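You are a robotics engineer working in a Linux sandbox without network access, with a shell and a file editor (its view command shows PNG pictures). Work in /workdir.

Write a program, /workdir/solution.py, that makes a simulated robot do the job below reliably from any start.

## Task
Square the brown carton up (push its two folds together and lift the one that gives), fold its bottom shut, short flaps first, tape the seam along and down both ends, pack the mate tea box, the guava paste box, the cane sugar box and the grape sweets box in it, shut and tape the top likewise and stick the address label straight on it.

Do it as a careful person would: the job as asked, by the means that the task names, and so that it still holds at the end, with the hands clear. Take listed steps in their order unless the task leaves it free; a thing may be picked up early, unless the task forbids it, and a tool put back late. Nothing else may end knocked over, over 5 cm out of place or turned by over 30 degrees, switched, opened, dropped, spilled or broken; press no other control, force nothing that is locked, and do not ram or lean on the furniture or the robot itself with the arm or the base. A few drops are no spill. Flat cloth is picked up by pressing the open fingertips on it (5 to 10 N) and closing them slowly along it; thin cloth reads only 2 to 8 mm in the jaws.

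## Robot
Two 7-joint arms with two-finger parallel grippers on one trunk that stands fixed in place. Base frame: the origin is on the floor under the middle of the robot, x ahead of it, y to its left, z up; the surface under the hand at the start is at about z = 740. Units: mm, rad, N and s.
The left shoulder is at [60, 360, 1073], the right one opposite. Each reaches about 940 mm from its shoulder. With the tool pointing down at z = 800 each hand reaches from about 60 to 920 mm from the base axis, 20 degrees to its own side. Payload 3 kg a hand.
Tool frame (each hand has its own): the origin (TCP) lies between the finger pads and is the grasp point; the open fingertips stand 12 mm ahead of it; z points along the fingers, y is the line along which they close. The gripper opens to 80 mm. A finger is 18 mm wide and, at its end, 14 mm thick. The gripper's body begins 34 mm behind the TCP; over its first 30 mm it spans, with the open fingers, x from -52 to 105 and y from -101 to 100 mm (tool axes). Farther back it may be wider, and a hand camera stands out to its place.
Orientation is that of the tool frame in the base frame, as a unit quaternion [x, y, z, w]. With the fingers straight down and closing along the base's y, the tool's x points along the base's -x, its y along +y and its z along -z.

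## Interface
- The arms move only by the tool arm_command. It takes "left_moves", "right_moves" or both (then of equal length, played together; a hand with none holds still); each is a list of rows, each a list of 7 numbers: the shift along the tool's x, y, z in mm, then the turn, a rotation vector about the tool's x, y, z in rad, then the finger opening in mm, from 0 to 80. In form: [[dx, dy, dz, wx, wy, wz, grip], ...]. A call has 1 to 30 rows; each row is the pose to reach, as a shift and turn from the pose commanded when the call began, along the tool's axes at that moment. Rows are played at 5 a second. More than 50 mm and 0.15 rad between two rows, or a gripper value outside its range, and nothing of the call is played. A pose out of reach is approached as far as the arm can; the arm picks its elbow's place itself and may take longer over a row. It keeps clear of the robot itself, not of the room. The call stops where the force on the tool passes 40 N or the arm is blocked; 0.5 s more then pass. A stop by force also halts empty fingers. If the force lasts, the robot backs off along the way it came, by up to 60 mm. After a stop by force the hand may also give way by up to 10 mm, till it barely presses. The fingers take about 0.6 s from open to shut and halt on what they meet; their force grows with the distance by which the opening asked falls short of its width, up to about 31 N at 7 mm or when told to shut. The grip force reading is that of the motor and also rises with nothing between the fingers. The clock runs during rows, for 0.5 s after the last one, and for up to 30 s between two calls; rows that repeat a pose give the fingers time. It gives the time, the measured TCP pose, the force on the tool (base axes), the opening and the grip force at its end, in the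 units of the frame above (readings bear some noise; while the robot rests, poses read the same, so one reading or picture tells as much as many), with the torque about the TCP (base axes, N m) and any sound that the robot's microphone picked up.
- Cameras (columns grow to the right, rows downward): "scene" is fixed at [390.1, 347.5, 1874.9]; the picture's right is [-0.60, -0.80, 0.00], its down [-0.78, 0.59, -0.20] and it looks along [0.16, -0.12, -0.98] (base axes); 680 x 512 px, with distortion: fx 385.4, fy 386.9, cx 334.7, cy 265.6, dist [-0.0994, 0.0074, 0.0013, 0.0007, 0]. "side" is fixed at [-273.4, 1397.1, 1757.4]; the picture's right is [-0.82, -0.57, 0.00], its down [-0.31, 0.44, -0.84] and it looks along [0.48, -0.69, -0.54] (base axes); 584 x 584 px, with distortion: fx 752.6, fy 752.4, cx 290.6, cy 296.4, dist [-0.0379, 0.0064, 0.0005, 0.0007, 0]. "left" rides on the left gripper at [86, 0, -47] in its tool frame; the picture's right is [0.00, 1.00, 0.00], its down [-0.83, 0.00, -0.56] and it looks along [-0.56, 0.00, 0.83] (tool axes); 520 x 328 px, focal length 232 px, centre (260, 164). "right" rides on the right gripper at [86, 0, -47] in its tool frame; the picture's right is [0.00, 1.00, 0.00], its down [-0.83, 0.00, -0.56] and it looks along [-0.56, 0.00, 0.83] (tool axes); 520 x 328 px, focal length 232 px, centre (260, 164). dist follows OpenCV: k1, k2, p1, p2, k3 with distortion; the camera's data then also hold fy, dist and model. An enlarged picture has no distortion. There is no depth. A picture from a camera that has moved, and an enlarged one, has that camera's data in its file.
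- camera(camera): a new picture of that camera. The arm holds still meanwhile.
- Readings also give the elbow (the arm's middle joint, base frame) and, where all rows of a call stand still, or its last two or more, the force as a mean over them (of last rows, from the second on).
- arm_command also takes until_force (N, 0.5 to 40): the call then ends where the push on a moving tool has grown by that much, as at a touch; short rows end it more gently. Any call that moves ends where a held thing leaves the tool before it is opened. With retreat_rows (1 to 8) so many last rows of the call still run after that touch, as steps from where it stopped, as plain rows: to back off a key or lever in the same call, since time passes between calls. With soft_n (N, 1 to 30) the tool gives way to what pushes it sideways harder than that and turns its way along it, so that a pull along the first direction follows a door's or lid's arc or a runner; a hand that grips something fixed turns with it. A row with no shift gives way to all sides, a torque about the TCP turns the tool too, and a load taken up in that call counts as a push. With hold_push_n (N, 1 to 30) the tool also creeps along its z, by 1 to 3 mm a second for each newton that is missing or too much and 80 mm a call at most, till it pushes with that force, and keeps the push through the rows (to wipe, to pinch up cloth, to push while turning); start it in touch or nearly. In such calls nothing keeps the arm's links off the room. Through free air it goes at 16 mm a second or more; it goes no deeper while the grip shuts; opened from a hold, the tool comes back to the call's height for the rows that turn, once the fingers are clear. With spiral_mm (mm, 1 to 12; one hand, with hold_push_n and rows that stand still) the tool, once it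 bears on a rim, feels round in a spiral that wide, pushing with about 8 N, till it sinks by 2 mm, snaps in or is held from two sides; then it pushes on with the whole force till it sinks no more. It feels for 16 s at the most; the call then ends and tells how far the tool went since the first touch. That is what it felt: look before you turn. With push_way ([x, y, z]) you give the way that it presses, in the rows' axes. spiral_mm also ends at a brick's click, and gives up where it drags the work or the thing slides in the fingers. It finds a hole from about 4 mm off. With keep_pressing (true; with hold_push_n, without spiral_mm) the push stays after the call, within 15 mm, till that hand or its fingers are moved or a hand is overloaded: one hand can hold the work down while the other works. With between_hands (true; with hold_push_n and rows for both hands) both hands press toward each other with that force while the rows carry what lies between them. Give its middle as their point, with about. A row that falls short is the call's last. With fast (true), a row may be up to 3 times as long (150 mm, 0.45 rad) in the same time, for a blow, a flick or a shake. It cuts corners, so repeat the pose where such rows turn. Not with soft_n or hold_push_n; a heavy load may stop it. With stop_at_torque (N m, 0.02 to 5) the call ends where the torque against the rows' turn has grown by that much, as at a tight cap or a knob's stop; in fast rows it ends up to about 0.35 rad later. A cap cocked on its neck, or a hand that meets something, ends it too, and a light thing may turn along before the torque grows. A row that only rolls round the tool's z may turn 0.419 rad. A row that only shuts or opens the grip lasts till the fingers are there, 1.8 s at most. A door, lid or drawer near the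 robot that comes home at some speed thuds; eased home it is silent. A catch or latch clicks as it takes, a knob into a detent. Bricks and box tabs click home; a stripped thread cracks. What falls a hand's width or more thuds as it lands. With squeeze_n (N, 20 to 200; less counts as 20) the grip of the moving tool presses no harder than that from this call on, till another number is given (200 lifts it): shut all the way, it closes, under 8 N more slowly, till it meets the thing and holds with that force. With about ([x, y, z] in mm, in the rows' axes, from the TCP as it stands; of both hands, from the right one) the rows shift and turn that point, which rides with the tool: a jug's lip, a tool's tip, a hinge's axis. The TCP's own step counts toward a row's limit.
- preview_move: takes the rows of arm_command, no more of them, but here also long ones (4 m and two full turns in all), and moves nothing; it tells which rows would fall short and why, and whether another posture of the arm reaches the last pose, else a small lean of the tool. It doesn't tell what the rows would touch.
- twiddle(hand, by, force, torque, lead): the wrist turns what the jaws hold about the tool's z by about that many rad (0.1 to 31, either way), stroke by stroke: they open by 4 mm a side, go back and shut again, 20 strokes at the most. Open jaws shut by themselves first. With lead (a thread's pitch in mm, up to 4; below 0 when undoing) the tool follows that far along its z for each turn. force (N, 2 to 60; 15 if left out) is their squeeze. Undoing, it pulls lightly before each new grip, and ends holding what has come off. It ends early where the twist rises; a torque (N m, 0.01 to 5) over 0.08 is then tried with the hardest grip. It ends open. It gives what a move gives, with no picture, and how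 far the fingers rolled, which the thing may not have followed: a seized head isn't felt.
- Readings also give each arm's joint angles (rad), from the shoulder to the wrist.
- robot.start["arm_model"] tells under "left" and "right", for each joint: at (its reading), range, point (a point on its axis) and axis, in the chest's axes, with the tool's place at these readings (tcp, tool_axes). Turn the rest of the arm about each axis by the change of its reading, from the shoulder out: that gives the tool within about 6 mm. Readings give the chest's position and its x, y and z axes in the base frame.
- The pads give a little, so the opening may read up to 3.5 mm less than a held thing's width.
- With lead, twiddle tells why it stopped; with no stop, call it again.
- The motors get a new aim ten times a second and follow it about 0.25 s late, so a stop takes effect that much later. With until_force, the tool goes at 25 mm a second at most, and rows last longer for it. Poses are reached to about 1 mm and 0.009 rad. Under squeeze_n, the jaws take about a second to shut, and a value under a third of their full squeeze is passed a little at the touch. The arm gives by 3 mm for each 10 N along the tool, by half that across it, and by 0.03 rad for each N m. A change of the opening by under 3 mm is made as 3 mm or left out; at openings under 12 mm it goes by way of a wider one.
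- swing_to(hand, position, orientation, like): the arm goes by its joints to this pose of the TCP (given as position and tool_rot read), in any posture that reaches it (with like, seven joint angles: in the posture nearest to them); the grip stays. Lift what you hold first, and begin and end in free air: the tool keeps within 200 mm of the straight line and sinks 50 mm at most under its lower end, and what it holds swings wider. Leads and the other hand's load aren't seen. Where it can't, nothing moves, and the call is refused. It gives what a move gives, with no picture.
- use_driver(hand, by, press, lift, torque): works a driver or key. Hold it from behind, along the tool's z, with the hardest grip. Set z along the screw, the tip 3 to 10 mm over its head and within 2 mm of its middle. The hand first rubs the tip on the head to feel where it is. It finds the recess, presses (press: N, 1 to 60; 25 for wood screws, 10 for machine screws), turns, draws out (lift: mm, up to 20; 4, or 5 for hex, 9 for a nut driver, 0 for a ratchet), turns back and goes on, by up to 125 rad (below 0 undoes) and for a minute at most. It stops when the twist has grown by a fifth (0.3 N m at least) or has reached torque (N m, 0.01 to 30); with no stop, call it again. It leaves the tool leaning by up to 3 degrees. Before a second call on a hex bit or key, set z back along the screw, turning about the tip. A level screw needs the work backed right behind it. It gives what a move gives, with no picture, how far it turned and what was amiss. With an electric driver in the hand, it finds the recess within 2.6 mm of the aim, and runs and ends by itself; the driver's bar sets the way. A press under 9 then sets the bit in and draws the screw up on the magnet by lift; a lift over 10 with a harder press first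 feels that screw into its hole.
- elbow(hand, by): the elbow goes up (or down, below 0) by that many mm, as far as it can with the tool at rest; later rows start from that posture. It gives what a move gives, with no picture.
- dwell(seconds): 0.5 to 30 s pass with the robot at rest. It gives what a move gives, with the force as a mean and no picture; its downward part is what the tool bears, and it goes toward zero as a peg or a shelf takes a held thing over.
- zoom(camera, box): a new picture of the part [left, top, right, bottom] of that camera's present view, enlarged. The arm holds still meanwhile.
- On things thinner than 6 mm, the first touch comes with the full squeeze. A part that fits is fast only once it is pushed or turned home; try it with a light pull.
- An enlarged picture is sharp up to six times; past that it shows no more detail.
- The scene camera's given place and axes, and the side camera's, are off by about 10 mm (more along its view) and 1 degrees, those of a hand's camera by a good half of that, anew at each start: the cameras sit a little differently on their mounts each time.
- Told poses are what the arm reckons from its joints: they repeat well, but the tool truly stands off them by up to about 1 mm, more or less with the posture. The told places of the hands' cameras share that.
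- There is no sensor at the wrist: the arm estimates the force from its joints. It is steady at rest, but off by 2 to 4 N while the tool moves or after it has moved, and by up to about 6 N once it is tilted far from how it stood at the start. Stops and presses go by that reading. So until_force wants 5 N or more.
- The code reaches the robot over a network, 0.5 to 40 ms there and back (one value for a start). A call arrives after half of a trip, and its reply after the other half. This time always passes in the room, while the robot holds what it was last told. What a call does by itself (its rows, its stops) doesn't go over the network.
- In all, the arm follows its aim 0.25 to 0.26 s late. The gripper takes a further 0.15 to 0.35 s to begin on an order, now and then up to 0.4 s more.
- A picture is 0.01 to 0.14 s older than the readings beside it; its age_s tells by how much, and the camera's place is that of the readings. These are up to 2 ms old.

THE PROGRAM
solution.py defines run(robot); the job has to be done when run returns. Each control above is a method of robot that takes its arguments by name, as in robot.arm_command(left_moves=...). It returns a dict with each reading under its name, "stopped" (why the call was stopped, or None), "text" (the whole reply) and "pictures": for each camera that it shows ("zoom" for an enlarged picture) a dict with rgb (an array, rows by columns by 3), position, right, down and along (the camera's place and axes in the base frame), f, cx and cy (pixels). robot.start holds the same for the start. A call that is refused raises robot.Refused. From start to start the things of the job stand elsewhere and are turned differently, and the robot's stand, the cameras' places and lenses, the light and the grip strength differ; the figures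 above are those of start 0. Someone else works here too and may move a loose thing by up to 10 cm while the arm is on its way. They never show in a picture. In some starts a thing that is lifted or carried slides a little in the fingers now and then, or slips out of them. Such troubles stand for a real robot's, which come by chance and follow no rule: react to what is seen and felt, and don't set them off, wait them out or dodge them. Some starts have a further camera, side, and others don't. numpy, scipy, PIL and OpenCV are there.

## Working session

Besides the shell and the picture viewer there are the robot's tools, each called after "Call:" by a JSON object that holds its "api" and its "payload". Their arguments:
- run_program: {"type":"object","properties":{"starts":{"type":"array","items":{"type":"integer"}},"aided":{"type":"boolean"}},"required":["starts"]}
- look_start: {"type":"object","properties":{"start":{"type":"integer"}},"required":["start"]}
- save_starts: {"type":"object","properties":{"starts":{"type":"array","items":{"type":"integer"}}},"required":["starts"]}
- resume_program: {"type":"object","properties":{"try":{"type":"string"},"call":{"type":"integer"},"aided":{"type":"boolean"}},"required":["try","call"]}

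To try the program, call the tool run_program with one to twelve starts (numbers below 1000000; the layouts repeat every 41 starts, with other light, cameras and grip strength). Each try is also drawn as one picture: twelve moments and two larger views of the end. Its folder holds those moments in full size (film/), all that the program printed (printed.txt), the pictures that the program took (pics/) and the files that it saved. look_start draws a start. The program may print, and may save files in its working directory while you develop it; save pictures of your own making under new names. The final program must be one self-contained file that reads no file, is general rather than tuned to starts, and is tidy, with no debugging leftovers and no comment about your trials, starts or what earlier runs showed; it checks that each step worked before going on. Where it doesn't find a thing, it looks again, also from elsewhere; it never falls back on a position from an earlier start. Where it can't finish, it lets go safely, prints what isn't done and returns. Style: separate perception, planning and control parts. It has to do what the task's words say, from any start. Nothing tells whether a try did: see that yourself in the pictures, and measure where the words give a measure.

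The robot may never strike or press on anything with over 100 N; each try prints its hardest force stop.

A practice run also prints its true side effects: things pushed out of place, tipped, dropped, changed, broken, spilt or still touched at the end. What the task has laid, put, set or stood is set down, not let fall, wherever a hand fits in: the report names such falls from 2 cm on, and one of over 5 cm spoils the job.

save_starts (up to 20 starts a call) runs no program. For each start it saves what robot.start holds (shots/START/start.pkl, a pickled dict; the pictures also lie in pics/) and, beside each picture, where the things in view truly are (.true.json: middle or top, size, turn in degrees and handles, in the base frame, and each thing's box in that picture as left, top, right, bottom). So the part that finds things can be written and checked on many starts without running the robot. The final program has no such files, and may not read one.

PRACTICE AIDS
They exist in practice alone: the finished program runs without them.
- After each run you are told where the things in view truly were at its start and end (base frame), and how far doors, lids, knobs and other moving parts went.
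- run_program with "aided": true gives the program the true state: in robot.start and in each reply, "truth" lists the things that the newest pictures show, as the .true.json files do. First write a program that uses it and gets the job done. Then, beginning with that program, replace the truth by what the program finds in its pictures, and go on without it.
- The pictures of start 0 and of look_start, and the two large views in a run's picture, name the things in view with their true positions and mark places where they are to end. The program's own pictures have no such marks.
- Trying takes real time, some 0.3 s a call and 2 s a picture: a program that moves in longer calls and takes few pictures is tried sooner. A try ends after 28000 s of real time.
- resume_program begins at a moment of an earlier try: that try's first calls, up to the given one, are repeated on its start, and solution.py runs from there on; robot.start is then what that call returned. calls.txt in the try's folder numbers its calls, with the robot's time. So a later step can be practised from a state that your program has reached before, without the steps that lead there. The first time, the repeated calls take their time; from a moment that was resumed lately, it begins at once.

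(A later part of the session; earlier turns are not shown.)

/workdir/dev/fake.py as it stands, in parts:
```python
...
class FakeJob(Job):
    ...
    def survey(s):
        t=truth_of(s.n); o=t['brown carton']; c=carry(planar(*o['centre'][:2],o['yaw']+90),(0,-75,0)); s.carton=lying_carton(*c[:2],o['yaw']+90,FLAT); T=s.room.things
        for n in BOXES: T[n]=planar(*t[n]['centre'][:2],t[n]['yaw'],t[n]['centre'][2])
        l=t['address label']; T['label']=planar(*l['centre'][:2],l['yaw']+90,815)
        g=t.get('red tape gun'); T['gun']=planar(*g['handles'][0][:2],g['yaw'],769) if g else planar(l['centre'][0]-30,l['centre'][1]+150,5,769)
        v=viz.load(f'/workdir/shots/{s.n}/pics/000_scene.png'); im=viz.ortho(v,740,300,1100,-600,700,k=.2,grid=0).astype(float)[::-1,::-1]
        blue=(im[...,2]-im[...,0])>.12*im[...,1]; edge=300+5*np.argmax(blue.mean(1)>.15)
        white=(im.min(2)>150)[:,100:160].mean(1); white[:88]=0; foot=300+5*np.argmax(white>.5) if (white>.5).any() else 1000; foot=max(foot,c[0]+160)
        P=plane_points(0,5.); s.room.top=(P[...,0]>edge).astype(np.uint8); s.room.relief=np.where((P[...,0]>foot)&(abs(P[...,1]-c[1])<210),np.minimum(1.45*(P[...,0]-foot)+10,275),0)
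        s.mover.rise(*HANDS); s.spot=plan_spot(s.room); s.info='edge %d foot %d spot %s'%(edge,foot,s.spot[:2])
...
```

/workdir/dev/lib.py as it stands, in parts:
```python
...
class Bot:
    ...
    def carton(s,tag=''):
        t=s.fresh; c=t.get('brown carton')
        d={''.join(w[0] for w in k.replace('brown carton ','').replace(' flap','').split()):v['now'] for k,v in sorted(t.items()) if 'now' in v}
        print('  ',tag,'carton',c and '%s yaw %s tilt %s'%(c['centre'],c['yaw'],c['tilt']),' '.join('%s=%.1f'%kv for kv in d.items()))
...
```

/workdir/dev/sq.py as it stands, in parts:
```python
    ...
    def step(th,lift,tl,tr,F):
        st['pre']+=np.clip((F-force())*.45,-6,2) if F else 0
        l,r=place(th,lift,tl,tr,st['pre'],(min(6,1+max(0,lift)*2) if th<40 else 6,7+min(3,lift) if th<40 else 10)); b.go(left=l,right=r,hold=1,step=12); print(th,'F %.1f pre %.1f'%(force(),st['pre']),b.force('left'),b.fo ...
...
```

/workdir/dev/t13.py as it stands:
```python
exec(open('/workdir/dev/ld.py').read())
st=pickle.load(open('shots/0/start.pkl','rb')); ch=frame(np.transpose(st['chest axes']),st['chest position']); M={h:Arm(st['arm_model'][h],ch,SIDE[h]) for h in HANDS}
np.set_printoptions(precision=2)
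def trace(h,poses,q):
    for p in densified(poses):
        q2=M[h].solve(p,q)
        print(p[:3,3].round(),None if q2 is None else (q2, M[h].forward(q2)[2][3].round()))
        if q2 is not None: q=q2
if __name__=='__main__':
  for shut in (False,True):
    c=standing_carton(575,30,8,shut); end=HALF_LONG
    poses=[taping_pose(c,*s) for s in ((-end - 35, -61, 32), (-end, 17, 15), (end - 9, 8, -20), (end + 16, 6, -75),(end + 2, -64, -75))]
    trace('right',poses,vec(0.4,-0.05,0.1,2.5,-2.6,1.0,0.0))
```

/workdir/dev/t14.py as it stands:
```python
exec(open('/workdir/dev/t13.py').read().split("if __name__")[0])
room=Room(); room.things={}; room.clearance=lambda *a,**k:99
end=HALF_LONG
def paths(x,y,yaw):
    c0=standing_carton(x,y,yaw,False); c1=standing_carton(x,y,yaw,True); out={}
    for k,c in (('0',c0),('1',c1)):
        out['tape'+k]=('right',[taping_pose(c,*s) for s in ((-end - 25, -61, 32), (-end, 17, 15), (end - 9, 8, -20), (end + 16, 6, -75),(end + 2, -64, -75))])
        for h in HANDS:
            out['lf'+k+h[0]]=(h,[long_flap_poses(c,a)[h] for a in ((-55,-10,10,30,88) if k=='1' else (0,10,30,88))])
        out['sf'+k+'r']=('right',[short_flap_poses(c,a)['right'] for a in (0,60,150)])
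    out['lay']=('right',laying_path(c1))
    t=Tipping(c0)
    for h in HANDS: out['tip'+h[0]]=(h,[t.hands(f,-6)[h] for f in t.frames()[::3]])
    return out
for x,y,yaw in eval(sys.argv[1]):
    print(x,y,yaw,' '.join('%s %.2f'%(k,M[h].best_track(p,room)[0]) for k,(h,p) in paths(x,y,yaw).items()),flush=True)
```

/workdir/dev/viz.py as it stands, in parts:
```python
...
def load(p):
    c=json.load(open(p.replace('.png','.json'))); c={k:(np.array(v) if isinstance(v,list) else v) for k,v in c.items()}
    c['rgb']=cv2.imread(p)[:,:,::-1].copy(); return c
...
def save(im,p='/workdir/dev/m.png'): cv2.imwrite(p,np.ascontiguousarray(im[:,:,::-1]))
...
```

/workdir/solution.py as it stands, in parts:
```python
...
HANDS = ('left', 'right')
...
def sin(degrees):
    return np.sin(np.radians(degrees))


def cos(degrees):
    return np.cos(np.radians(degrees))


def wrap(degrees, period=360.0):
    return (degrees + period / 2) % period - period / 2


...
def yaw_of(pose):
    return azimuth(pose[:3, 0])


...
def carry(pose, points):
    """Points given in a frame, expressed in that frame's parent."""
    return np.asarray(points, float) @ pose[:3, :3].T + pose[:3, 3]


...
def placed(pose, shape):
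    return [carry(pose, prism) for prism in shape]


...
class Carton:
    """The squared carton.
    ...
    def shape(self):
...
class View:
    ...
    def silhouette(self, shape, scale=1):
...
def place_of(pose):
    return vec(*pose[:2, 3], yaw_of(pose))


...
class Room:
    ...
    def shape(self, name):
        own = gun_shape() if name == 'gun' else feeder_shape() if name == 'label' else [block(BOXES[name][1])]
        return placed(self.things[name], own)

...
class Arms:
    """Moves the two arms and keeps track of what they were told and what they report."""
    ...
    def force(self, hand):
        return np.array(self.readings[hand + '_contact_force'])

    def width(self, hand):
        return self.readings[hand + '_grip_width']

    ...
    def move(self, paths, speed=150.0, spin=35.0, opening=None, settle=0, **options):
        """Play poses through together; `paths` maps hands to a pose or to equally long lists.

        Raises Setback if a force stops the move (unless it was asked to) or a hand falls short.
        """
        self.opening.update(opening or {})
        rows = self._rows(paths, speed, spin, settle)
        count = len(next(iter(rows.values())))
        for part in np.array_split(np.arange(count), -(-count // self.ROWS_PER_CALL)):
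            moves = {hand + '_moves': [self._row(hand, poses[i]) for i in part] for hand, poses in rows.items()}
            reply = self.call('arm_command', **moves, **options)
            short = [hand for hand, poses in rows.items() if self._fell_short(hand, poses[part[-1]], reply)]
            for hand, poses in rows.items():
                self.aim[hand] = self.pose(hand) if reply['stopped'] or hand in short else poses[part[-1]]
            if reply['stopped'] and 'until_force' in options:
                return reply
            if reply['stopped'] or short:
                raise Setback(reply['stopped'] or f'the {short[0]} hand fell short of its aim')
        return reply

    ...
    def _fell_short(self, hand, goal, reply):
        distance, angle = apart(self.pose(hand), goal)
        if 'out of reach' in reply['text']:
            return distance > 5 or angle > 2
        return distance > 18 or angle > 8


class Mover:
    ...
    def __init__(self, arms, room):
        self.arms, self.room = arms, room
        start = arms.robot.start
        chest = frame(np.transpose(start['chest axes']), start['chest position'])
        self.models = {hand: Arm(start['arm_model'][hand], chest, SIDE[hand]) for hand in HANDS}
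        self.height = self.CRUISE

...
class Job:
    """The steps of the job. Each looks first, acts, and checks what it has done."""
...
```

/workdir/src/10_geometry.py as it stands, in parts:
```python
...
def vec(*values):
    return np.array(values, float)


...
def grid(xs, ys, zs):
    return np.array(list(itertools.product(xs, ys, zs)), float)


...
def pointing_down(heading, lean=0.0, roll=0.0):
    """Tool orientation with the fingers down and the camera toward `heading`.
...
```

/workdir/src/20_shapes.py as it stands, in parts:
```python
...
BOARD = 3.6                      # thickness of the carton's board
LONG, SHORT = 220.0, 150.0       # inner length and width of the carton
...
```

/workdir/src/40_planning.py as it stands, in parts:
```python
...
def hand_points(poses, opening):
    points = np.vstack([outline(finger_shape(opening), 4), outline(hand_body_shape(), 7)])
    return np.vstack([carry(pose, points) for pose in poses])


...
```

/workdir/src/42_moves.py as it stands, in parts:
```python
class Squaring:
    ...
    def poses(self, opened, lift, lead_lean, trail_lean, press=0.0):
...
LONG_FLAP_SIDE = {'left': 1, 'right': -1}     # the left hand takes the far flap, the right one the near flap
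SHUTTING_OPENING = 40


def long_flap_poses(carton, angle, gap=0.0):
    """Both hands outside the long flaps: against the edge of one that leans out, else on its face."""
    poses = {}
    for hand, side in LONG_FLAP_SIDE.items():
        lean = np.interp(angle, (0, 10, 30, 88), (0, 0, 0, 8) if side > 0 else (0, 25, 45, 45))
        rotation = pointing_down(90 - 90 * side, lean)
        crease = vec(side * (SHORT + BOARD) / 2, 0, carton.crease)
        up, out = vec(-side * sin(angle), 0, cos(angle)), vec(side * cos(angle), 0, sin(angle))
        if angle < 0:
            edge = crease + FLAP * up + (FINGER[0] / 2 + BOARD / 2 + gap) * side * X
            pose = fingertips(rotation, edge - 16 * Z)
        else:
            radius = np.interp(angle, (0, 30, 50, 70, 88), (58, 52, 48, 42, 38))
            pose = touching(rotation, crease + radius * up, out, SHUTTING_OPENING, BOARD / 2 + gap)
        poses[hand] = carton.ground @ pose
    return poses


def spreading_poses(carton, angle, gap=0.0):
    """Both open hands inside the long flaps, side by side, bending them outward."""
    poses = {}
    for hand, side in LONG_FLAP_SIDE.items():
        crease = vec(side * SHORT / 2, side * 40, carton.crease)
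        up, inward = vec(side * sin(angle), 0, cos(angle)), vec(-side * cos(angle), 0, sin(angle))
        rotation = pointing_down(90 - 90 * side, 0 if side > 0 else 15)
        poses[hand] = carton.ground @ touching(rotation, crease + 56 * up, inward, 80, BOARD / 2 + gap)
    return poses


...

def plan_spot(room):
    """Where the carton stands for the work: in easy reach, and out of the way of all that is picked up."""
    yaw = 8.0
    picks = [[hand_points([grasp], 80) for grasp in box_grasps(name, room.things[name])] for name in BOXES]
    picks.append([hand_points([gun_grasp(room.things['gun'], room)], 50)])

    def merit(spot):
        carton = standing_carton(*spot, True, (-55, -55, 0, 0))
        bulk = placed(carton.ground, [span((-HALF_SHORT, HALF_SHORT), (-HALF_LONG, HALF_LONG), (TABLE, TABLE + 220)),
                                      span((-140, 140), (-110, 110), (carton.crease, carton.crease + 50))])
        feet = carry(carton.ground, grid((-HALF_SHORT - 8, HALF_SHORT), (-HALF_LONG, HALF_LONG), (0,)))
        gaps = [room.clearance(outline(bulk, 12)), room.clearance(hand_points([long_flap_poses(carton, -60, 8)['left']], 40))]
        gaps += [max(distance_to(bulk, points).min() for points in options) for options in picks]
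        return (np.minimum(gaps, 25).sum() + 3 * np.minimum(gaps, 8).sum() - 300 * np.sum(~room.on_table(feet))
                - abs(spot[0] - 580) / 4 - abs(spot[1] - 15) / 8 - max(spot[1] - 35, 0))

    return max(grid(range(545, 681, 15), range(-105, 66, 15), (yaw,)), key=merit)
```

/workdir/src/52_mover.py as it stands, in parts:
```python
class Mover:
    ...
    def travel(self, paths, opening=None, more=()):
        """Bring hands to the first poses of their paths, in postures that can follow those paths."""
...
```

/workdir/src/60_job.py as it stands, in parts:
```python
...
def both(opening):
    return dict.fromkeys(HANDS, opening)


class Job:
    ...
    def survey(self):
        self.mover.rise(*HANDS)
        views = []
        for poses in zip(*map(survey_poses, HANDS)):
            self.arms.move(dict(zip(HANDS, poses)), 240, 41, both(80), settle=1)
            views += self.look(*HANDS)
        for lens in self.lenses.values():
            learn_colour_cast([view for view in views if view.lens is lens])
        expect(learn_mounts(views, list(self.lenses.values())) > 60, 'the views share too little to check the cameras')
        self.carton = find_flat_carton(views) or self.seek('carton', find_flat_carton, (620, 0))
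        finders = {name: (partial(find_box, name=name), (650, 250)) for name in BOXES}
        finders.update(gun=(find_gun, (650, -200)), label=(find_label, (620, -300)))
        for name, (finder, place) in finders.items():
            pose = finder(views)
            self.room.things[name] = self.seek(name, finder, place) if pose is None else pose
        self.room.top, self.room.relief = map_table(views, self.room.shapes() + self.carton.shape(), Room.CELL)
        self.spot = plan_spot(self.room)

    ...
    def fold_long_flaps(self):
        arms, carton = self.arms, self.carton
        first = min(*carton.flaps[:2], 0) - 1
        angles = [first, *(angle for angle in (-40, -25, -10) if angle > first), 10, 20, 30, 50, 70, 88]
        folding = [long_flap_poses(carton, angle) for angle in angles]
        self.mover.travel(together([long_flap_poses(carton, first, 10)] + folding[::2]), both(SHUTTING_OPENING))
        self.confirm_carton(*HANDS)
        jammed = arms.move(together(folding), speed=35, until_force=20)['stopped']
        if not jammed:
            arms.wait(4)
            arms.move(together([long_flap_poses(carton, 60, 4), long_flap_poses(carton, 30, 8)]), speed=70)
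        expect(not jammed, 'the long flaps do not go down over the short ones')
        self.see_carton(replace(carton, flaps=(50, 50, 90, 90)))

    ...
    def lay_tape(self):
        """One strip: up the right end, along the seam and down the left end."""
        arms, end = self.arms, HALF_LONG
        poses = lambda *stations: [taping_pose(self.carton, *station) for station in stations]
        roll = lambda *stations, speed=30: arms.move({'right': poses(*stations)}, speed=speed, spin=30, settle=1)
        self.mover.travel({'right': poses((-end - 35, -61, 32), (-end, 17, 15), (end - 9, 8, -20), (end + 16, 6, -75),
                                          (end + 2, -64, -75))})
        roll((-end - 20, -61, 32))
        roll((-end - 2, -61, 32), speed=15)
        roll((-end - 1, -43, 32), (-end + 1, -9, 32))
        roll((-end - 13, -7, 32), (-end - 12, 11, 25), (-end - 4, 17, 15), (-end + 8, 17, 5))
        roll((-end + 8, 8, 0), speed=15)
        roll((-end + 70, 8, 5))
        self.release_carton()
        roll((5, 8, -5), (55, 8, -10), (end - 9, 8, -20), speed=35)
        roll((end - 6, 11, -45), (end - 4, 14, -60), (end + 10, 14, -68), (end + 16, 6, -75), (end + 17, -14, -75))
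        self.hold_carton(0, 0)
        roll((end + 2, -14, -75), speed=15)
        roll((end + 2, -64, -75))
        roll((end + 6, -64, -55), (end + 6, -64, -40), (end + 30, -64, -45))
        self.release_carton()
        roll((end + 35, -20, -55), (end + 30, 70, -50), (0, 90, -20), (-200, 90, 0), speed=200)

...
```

```bash
cd /workdir; head -5 runs/051_start0/calls.txt | cut -c1-200; ls runs/050_start0 runs/050_start0/pics | head -20; python3 - <<'E'
p='src/42_moves.py'; s=open(p).read()
s=s.replace("""SHUTTING_OPENING = 40
""","""STAGGER = 40.0                                # each hand works this far to its own side
""")
s=s.replace("""        lean = np.interp(angle, (0, 10, 30, 88), (0, 0, 0, 8) if side > 0 else (0, 25, 45, 45))
        rotation = pointing_down(90 - 90 * side, lean)
        crease = vec(side * (SHORT + BOARD) / 2, 0, carton.crease)""","""        rotation = pointing_down(90 - 90 * side, np.interp(angle, (0, 60), (0, 5 if side > 0 else 28)))
        crease = vec(side * (SHORT + BOARD) / 2, side * STAGGER, carton.crease)""")
s=s.replace("out, SHUTTING_OPENING, BOARD","out, 80, BOARD").replace("side * SHORT / 2, side * 40,","side * SHORT / 2, side * STAGGER,")
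s=s.replace("""    yaw = 8.0
    picks""","""    picks""")
s=s.replace("""hand_points([long_flap_poses(carton, -60, 8)['left']], 40))]""","""hand_points([long_flap_poses(carton, -60, 8)['left']], 80))]""")
s=s.replace("""                - abs(spot[0] - 580) / 4 - abs(spot[1] - 15) / 8 - max(spot[1] - 35, 0))

    return max(grid(range(545, 681, 15), range(-105, 66, 15), (yaw,)), key=merit)""","""                - abs(spot[0] - 575) / 4 - abs(spot[1] - 15) / 8)

    return max((vec(x, y, taping_yaw(y)) for x in range(545, 666, 15) for y in range(-75, 61, 15)), key=merit)""")
s=s.replace('''def plan_spot(room):''','''def taping_yaw(y):
    """How a carton at this y has to be turned for the right arm to reach both of its ends with the gun."""
    return (y - 15) / 9


def plan_spot(room):''')
open(p,'w').write(s)
p='src/60_job.py'; s=open(p).read()
s=s.replace("both(SHUTTING_OPENING)","both(80)")
s=s.replace("""        self.mover.travel({'right': poses((-end - 35, -61, 32), (-end, 17, 15), (end - 9, 8, -20), (end + 16, 6, -75),
                                          (end + 2, -64, -75))})
        roll((-end - 20, -61, 32))""","""        self.mover.travel({'right': poses((-end - 25, 35, 0), (-end - 20, -61, 32), (-end, 17, 15), (end - 9, 8, -20),
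                                          (end + 16, 6, -75), (end + 2, -64, -75))})
        roll((-end - 25, -20, 15), (-end - 20, -61, 32), speed=80)""")
open(p,'w').write(s)
E
sed -i 's/(-end - 25, -61, 32), (-end, 17, 15)/(-end-25,35,0),(-end - 20, -61, 32), (-end, 17, 15)/' dev/t14.py
python3 dev/t14.py "[(x,y,taping_yaw(y)) for x in (545,590,650) for y in (-75,-30,15,60)]"
```

```text
1 1.4 s arm_command
2 4.1 s arm_command
3 8.0 s swing_to
4 8.0 s preview_move
5 8.1 s preview_move
runs/050_start0:
calls.txt
film
film.png
pics
printed.txt
solution.py
survey.pkl

runs/050_start0/pics:
000_left.json
000_left.png
000_right.json
000_right.png
000_scene.json
000_scene.png
000_side.json
000_side.png
003_left.json
003_left.png
545 -75 -10.0 tape0 0.24 lf0l 0.54 lf0r 0.60 sf0r 0.59 tape1 0.22 lf1l 0.48 lf1r 0.53 sf1r 0.58 lay 0.30 tipl 0.52 tipr 0.55
545 -30 -5.0 tape0 0.29 lf0l 0.56 lf0r 0.59 sf0r 0.59 tape1 0.25 lf1l 0.52 lf1r 0.58 sf1r 0.57 lay 0.33 tipl 0.53 tipr 0.55
545 15 0.0 tape0 0.25 lf0l 0.57 lf0r 0.59 sf0r 0.58 tape1 0.21 lf1l 0.54 lf1r 0.57 sf1r 0.57 lay 0.37 tipl 0.54 tipr 0.54
545 60 5.0 tape0 0.20 lf0l 0.58 lf0r 0.59 sf0r 0.57 tape1 0.17 lf1l 0.55 lf1r 0.56 sf1r 0.55 lay 0.51 tipl 0.55 tipr 0.53
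590 -75 -10.0 tape0 0.27 lf0l 0.52 lf0r 0.59 sf0r 0.58 tape1 0.24 lf1l 0.27 lf1r 0.58 sf1r 0.57 lay 0.34 tipl 0.52 tipr 0.55
590 -30 -5.0 tape0 0.23 lf0l 0.54 lf0r 0.59 sf0r 0.58 tape1 0.21 lf1l 0.49 lf1r 0.57 sf1r 0.56 lay 0.39 tipl 0.53 tipr 0.54
590 15 0.0 tape0 0.19 lf0l 0.56 lf0r 0.58 sf0r 0.57 tape1 0.17 lf1l 0.52 lf1r 0.55 sf1r 0.56 lay 0.50 tipl 0.54 tipr 0.54
590 60 5.0 tape0 0.13 lf0l 0.57 lf0r 0.58 sf0r 0.56 tape1 0.10 lf1l 0.53 lf1r 0.54 sf1r 0.55 lay 0.51 tipl 0.54 tipr 0.53
650 -75 -10.0 tape0 0.21 lf0l -inf lf0r 0.58 sf0r 0.57 tape1 0.17 lf1l -inf lf1r 0.56 sf1r 0.55 lay 0.45 tipl 0.50 tipr 0.54
650 -30 -5.0 tape0 0.17 lf0l 0.51 lf0r 0.58 sf0r 0.56 tape1 0.13 lf1l -inf lf1r 0.54 sf1r 0.55 lay 0.50 tipl 0.51 tipr 0.53
650 15 0.0 tape0 0.12 lf0l 0.53 lf0r 0.57 sf0r 0.55 tape1 0.09 lf1l 0.39 lf1r 0.53 sf1r 0.53 lay 0.55 tipl 0.52 tipr 0.52
650 60 5.0 tape0 0.07 lf0l 0.54 lf0r 0.56 sf0r 0.54 tape1 -inf lf1l 0.50 lf1r 0.52 sf1r 0.52 lay 0.55 tipl 0.53 tipr 0.51
```

```bash
cd /workdir; cat > dev/ov.py <<'E'


# ---------------- dev overlay
import pickle, zlib, base64, sys, time, traceback
from PIL import Image
np.set_printoptions(precision=1, suppress=True, linewidth=250)
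class D: n = 0; truth = {}; job = None; f = open('log.txt', 'w'); states = {}; k = 0; stop_after = None; fits = []
def log(*a): print(*a, file=D.f, flush=True)
def tstate():
    t = D.truth; c = t.get('brown carton')
    if not c: return ''
    fl = ' '.join('%s=%.0f' % (k.split()[2][0] + k.split()[3][0], v['now']) for k, v in sorted(t.items()) if 'flap' in k and abs(v.get('now', 0)) > 3)
    w = t.get('brown carton left wall', {}).get('now', -1)
    return 'C%s y%.0f t%.0f w%.0f %s' % (np.round(c['centre']).astype(int), c['yaw'], c.get('tilt', 0), w, fl)
_call = Arms.call
def call(s, control, **a):
    try: r = _call(s, control, **a)
    except s.robot.Refused as e:
        D.n += 1; log('#%d REFUSED %s %s' % (D.n, control, e)); raise
    D.n += 1
    tr = r.get('truth')
    if tr is not None:
        if isinstance(tr, dict): tr = tr.get('things', [])
        new = {o['name']: o for o in tr}
        for k, o in new.items():
            old = D.truth.get(k)
            if old and not k.startswith('brown') and 'centre' in o and np.linalg.norm(np.subtract(o['centre'], old['centre'])) > 3 and min(np.linalg.norm(s.pose(h)[:3, 3] - o['centre']) for h in HANDS) > 130:
                log('   MOVED', k, old['centre'], o['centre'], o['yaw'])
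        D.truth.update(new)
    fr = [f.name for f in traceback.extract_stack()[:-1] if f.name not in ('call', '<lambda>', '<listcomp>', 'move', 'run', 'picture', '<module>', 'wrapped')][-2:]
    if control in ('camera', 'zoom'): log('#%d cam %s' % (D.n, a['camera'])); return r
    hs = [h for h in HANDS if h + '_moves' in a or a.get('hand') == h] or HANDS
    ex = [l for l in r['text'].splitlines() if l.startswith('heard') or 'out of reach' in l or 'fell short' in l]
    log('#%d %.0fs %s%s' % (D.n, r['clock'], '/'.join(fr), '' if control == 'arm_command' else ' ' + control), *['%s%s F%s w%.0f' % (h[0].upper(), s.pose(h)[:3, 3].round().astype(int), s.force(h), s.width(h)) for h in hs], '|', tstate(), r['stopped'] or '', *[e[:200] for e in ex])
    return r
Arms.call = call
def true_carton():
    t = D.truth; c = t.get('brown carton')
    return c
def sheet(views, shape, name):
    ims = []
    for v in views[-4:]:
        im = v.rgb.astype(np.uint8).copy()
        if shape is not None:
            m = v.silhouette(shape); im[(m - cv2.erode(m, np.ones((3, 3), np.uint8))) > 0] = (255, 255, 0)
        ims.append(im)
    Image.fromarray(np.hstack(ims)).save('v%03d_%s.jpg' % (D.n, name), quality=88)
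_fit_carton = fit_carton
def fit_carton(views, guess, reaches=(14, 10, 6, 4, 3, 2)):
    c, f = _fit_carton(views, guess, reaches)
    front = min((carry(c.frame, (sx * (SHORT / 2 * cos(c.skew) + BOARD / 2), sx * SHORT / 2 * sin(c.skew), 0)) for sx in (1, -1)), key=lambda p: np.linalg.norm(p - D.truth['brown carton']['centre'])) if 'brown carton' in D.truth else 0
    err = '' if 'brown carton' not in D.truth else 'err%s %.1f' % (front - D.truth['brown carton']['centre'], wrap(yaw_of(c.ground) - D.truth['brown carton']['yaw'] - 90, 180))
    log('   carton', place_of(c.ground), 'skew %.1f' % c.skew, np.array(c.flaps), 'sup %.2f/%d' % (f.support, f.length), 'moved', f.values[:3], err, '|', tstate())
    sheet(views, c.shape(), 'carton'); D.fits.append((D.n, guess, [(v.rgb.astype(np.uint8), v.told, v.focal, v.centre, v.clear > .5, v.lens) for v in views] if len(views) < 5 else None, dict(D.truth)))
    return c, f
_locate = locate
def locate(views, colour, shape, z, guess, *a, **k):
    pose, f = _locate(views, colour, shape, z, guess, *a, **k); err = ''
    if D.truth:
        key = lambda o: o['handles'][0] if o['name'] == 'red tape gun' else o['centre']
        o = min((o for o in D.truth.values() if 'centre' in o and not o['name'].startswith('brown')), key=lambda o: np.linalg.norm(pose[:2, 3] - key(o)[:2]))
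        err = '%s err%s %.1f' % (o['name'], pose[:2, 3] - key(o)[:2], wrap(yaw_of(pose) - o['yaw'], 90))
    log('   locate', colour, f.values, 'score %.2f' % (guess[3] if len(guess) > 3 else 0), 'sup %.2f/%d' % (f.support, f.length), err)
    if len(views) < 5: sheet(views, placed(pose, shape), colour)
    return pose, f
_steps = Job.steps
def snapshot(job, index):
    own = {k: v for k, v in vars(job).items() if k not in ('arms', 'mover', 'room', 'lenses', 'carton')}
    c = job.carton
    S = dict(own=own, room=vars(job.room), lenses={h: (l.error, l.cast) for h, l in job.lenses.items()}, carton=c and vars(c), aim=job.arms.aim, opening=job.arms.opening, height=job.mover.height, index=index, n=D.n, truth=D.truth, model=D.model)
    D.states[index] = zlib.compress(pickle.dumps(S)); pickle.dump(D.states, open('states.pkl', 'wb'))
def steps(job):
    D.job = job; out = []; first = 0
    if 'RESUME' in globals():
        S = D.S; first = S['index']; vars(job).update(S['own']); vars(job.room).update(S['room'])
        for h, (e, c) in S['lenses'].items(): job.lenses[h].error, job.lenses[h].cast = e, c
        job.carton = S['carton'] and Carton(**S['carton']); job.arms.aim, job.arms.opening, job.mover.height, D.n, D.truth = S['aim'], S['opening'], S['height'], S['n'], S['truth']
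    def wrap_step(i, name, step):
        def wrapped():
            if i not in D.states: snapshot(job, i)
            log('== %d %s (after call %d)' % (i, name, D.n))
            try: return step()
            except Setback as e:
                log('   SETBACK', e); D.k += 1
                if D.k >= globals().get('MAX_SETBACKS', 99): print('%s: %s' % (name, e)); raise Quit()
                raise
        return wrapped
    return [(name, wrap_step(i, name, step)) for i, (name, step) in enumerate(_steps(job))][first:globals().get('LAST', 98) + 1]
Job.steps = steps
class Quit(BaseException): pass
_run = run
def run(robot):
    if 'RESUME' in globals():
        D.S = pickle.loads(zlib.decompress(base64.b64decode(RESUME))); robot.start.update(D.S['model'])
    D.model = {k: robot.start[k] for k in ('arm_model', 'chest axes', 'chest position')}
    tr = robot.start.get('truth')
    if tr: D.truth.update({o['name']: o for o in (tr.get('things') if isinstance(tr, dict) else tr)})
    try: _run(robot)
    except Quit: pass
    finally:
        open('fits.pkl', 'wb').write(zlib.compress(pickle.dumps([(n, vars(g), vs and [(cv2.imencode('.png', v[0])[1], *v[1:5], vars(v[5])) for v in vs], t) for n, g, vs, t in D.fits]), 1))
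        log('END', D.n, tstate())
E
cat > dev/mk.sh <<'E'
#!/bin/bash
# mk.sh -> final solution.py from src/ ; mk.sh ov.py -> with dev overlays. R=run K=step resumes; L=last step; M=max setbacks
cd /workdir; cat src/*.py > solution.py; for f in "$@"; do cat dev/$f >> solution.py; done
[ -n "$L" ] && echo "LAST=$L" >> solution.py; [ -n "$M" ] && echo "MAX_SETBACKS=$M" >> solution.py
if [ -n "$R" ]; then python3 - "$(ls runs/${R}*/states.pkl | head -1)" <<'P'
import sys,pickle,base64,zlib,os
S=pickle.load(open(sys.argv[1],'rb')); k=int(os.environ['K'])
open('solution.py','a').write('RESUME=%r\n'%base64.b64encode(S[k]).decode())
print('resume',sys.argv[1].split('/')[1],'call',pickle.loads(zlib.decompress(S[k]))['n'])
P
fi
python3 -m py_compile solution.py && echo built $(wc -l < solution.py)
E
cat > dev/lg.sh <<'E'
#!/bin/bash
# lg.sh run [from-step [to-step]] : the dev log, without camera lines
d=$(ls -d /workdir/runs/$1* | head -1); awk -v a=${2:-0} -v b=${3:-${2:-99}} '/^== /{k=$2} k>=a&&k<=b' $d/log.txt | grep -v ' cam ' | sed 's/  */ /g; s/\[ /[/g; s/ \]/]/g' | cut -c1-${W:-230}
E
chmod +x dev/lg.sh; M=1 dev/mk.sh ov.py
```

```text
built 1708
```

Call:
{"api": "run_program", "payload": {"starts": [0], "aided": true}}

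```text
start 0: the program ran to its end; ended at 234 s after 126 calls; force stops 1, the hardest at 68 N; side effects: parcel gun is still touched; picture: runs/052_start0/film.png
truly, at the start (base frame, mm): brown carton middle [575.0, 155.0, 742.0], turned -90.0 degrees; mate tea box middle [506.0, 385.0, 759.0], turned -136.0 degrees; brown carton inside top [520.0, 155.0, 818.0], turned -90.0 degrees; guava paste box middle [439.0, 528.0, 757.0], turned 87.0 degrees; cane sugar box middle [619.0, 355.0, 755.0], turned -63.0 degrees; grape sweets box middle [719.0, 391.0, 756.0], turned 103.0 degrees; address label middle [565.0, -370.0, 815.0], turned -90.0 degrees; brown carton back top flap middle [674.0, 5.0, 751.0], turned to 0.0 degrees (shut 90.0, open 0.0); brown carton back wall middle [575.0, 5.0, 751.0], turned to 178.0 degrees (shut 90.0, open 0.0); red tape gun middle [614.0, -218.0, 769.0], turned 5.0 degrees; brown carton back bottom flap middle [476.0, 5.0, 751.0], turned to 0.0 degrees (shut 90.0, open 0.0); brown carton front top flap middle [674.0, 155.0, 742.0], turned to 0.0 degrees (shut 90.0, open 0.0); brown carton left top flap middle [670.0, 190.0, 748.0], turned to 0.0 degrees (shut 90.0, open 0.0); brown carton left bottom flap middle [480.0, 190.0, 748.0], turned to 0.0 degrees (shut 90.0, open 0.0); table football ball middle [557.0, 554.0, 763.0], turned -176.0 degrees; brown carton left wall middle [575.0, 190.0, 748.0], turned to 2.0 degrees (shut 90.0, open 0.0)
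truly, at the end (base frame, mm): brown carton middle [500.0, 28.0, 876.0], turned -91.0 degrees; mate tea box middle [506.0, 385.0, 759.0], turned -136.0 degrees; brown carton inside top [577.0, 27.0, 931.0], turned -91.0 degrees; guava paste box middle [439.0, 528.0, 757.0], turned 87.0 degrees; cane sugar box middle [619.0, 355.0, 755.0], turned -63.0 degrees; grape sweets box middle [719.0, 391.0, 756.0], turned 103.0 degrees; address label middle [565.0, -370.0, 815.0], turned -90.0 degrees; red tape gun middle [575.0, 235.0, 1152.0], turned -91.0 degrees; brown carton left bottom flap middle [578.0, 102.0, 932.0], turned to 91.9 degrees (shut 90.0, open 0.0); brown carton left wall middle [578.0, 140.0, 876.0], turned to 90.5 degrees (shut 90.0, open 0.0); brown carton back bottom flap middle [616.0, 28.0, 937.0], turned to 90.4 degrees (shut 90.0, open 0.0); brown carton front bottom flap middle [538.0, 28.0, 937.0], turned to 90.5 degrees (shut 90.0, open 0.0); brown carton back wall middle [654.0, 28.0, 876.0], turned to 89.5 degrees (shut 90.0, open 0.0); brown carton right bottom flap middle [576.0, -46.0, 931.0], turned to 93.1 degrees (shut 90.0, open 0.0); brown carton left top flap middle [578.0, 140.0, 782.0], turned to 0.0 degrees (shut 90.0, open 0.0); table football ball middle [557.0, 554.0, 763.0], turned -176.0 degrees
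truly, parts that move: brown carton back top flap turns from 90 (shut) to 0 (open) degrees: 0 at the start, 0 to 1.1 on the way, 0.9 at the end; brown carton back wall turns from 90 (shut) to 0 (open) degrees: 178 at the start, 45 to 178 on the way, 89.5 at the end; brown carton back bottom flap turns from 90 (shut) to 0 (open) degrees: 0 at the start, -2.2 to 90.4 on the way, 90.4 at the end; brown carton front top flap turns from 90 (shut) to 0 (open) degrees: 0 at the start, 0 to 1.7 on the way, 0.7 at the end; brown carton left top flap turns from 90 (shut) to 0 (open) degrees: 0 at the start, 0 to 0 on the way, 0 at the end; brown carton left bottom flap turns from 90 (shut) to 0 (open) degrees: 0 at the start, 0 to 145.5 on the way, 91.9 at the end; brown carton left wall turns from 90 (shut) to 0 (open) degrees: 2 at the start, 2 to 135 on the way, 90.5 at the end; brown carton front bottom flap turns from 90 (shut) to 0 (open) degrees: 0 at the start, -0.8 to 90.5 on the way, 90.5 at the end
taping the bottom: the right hand fell short of its aim
```

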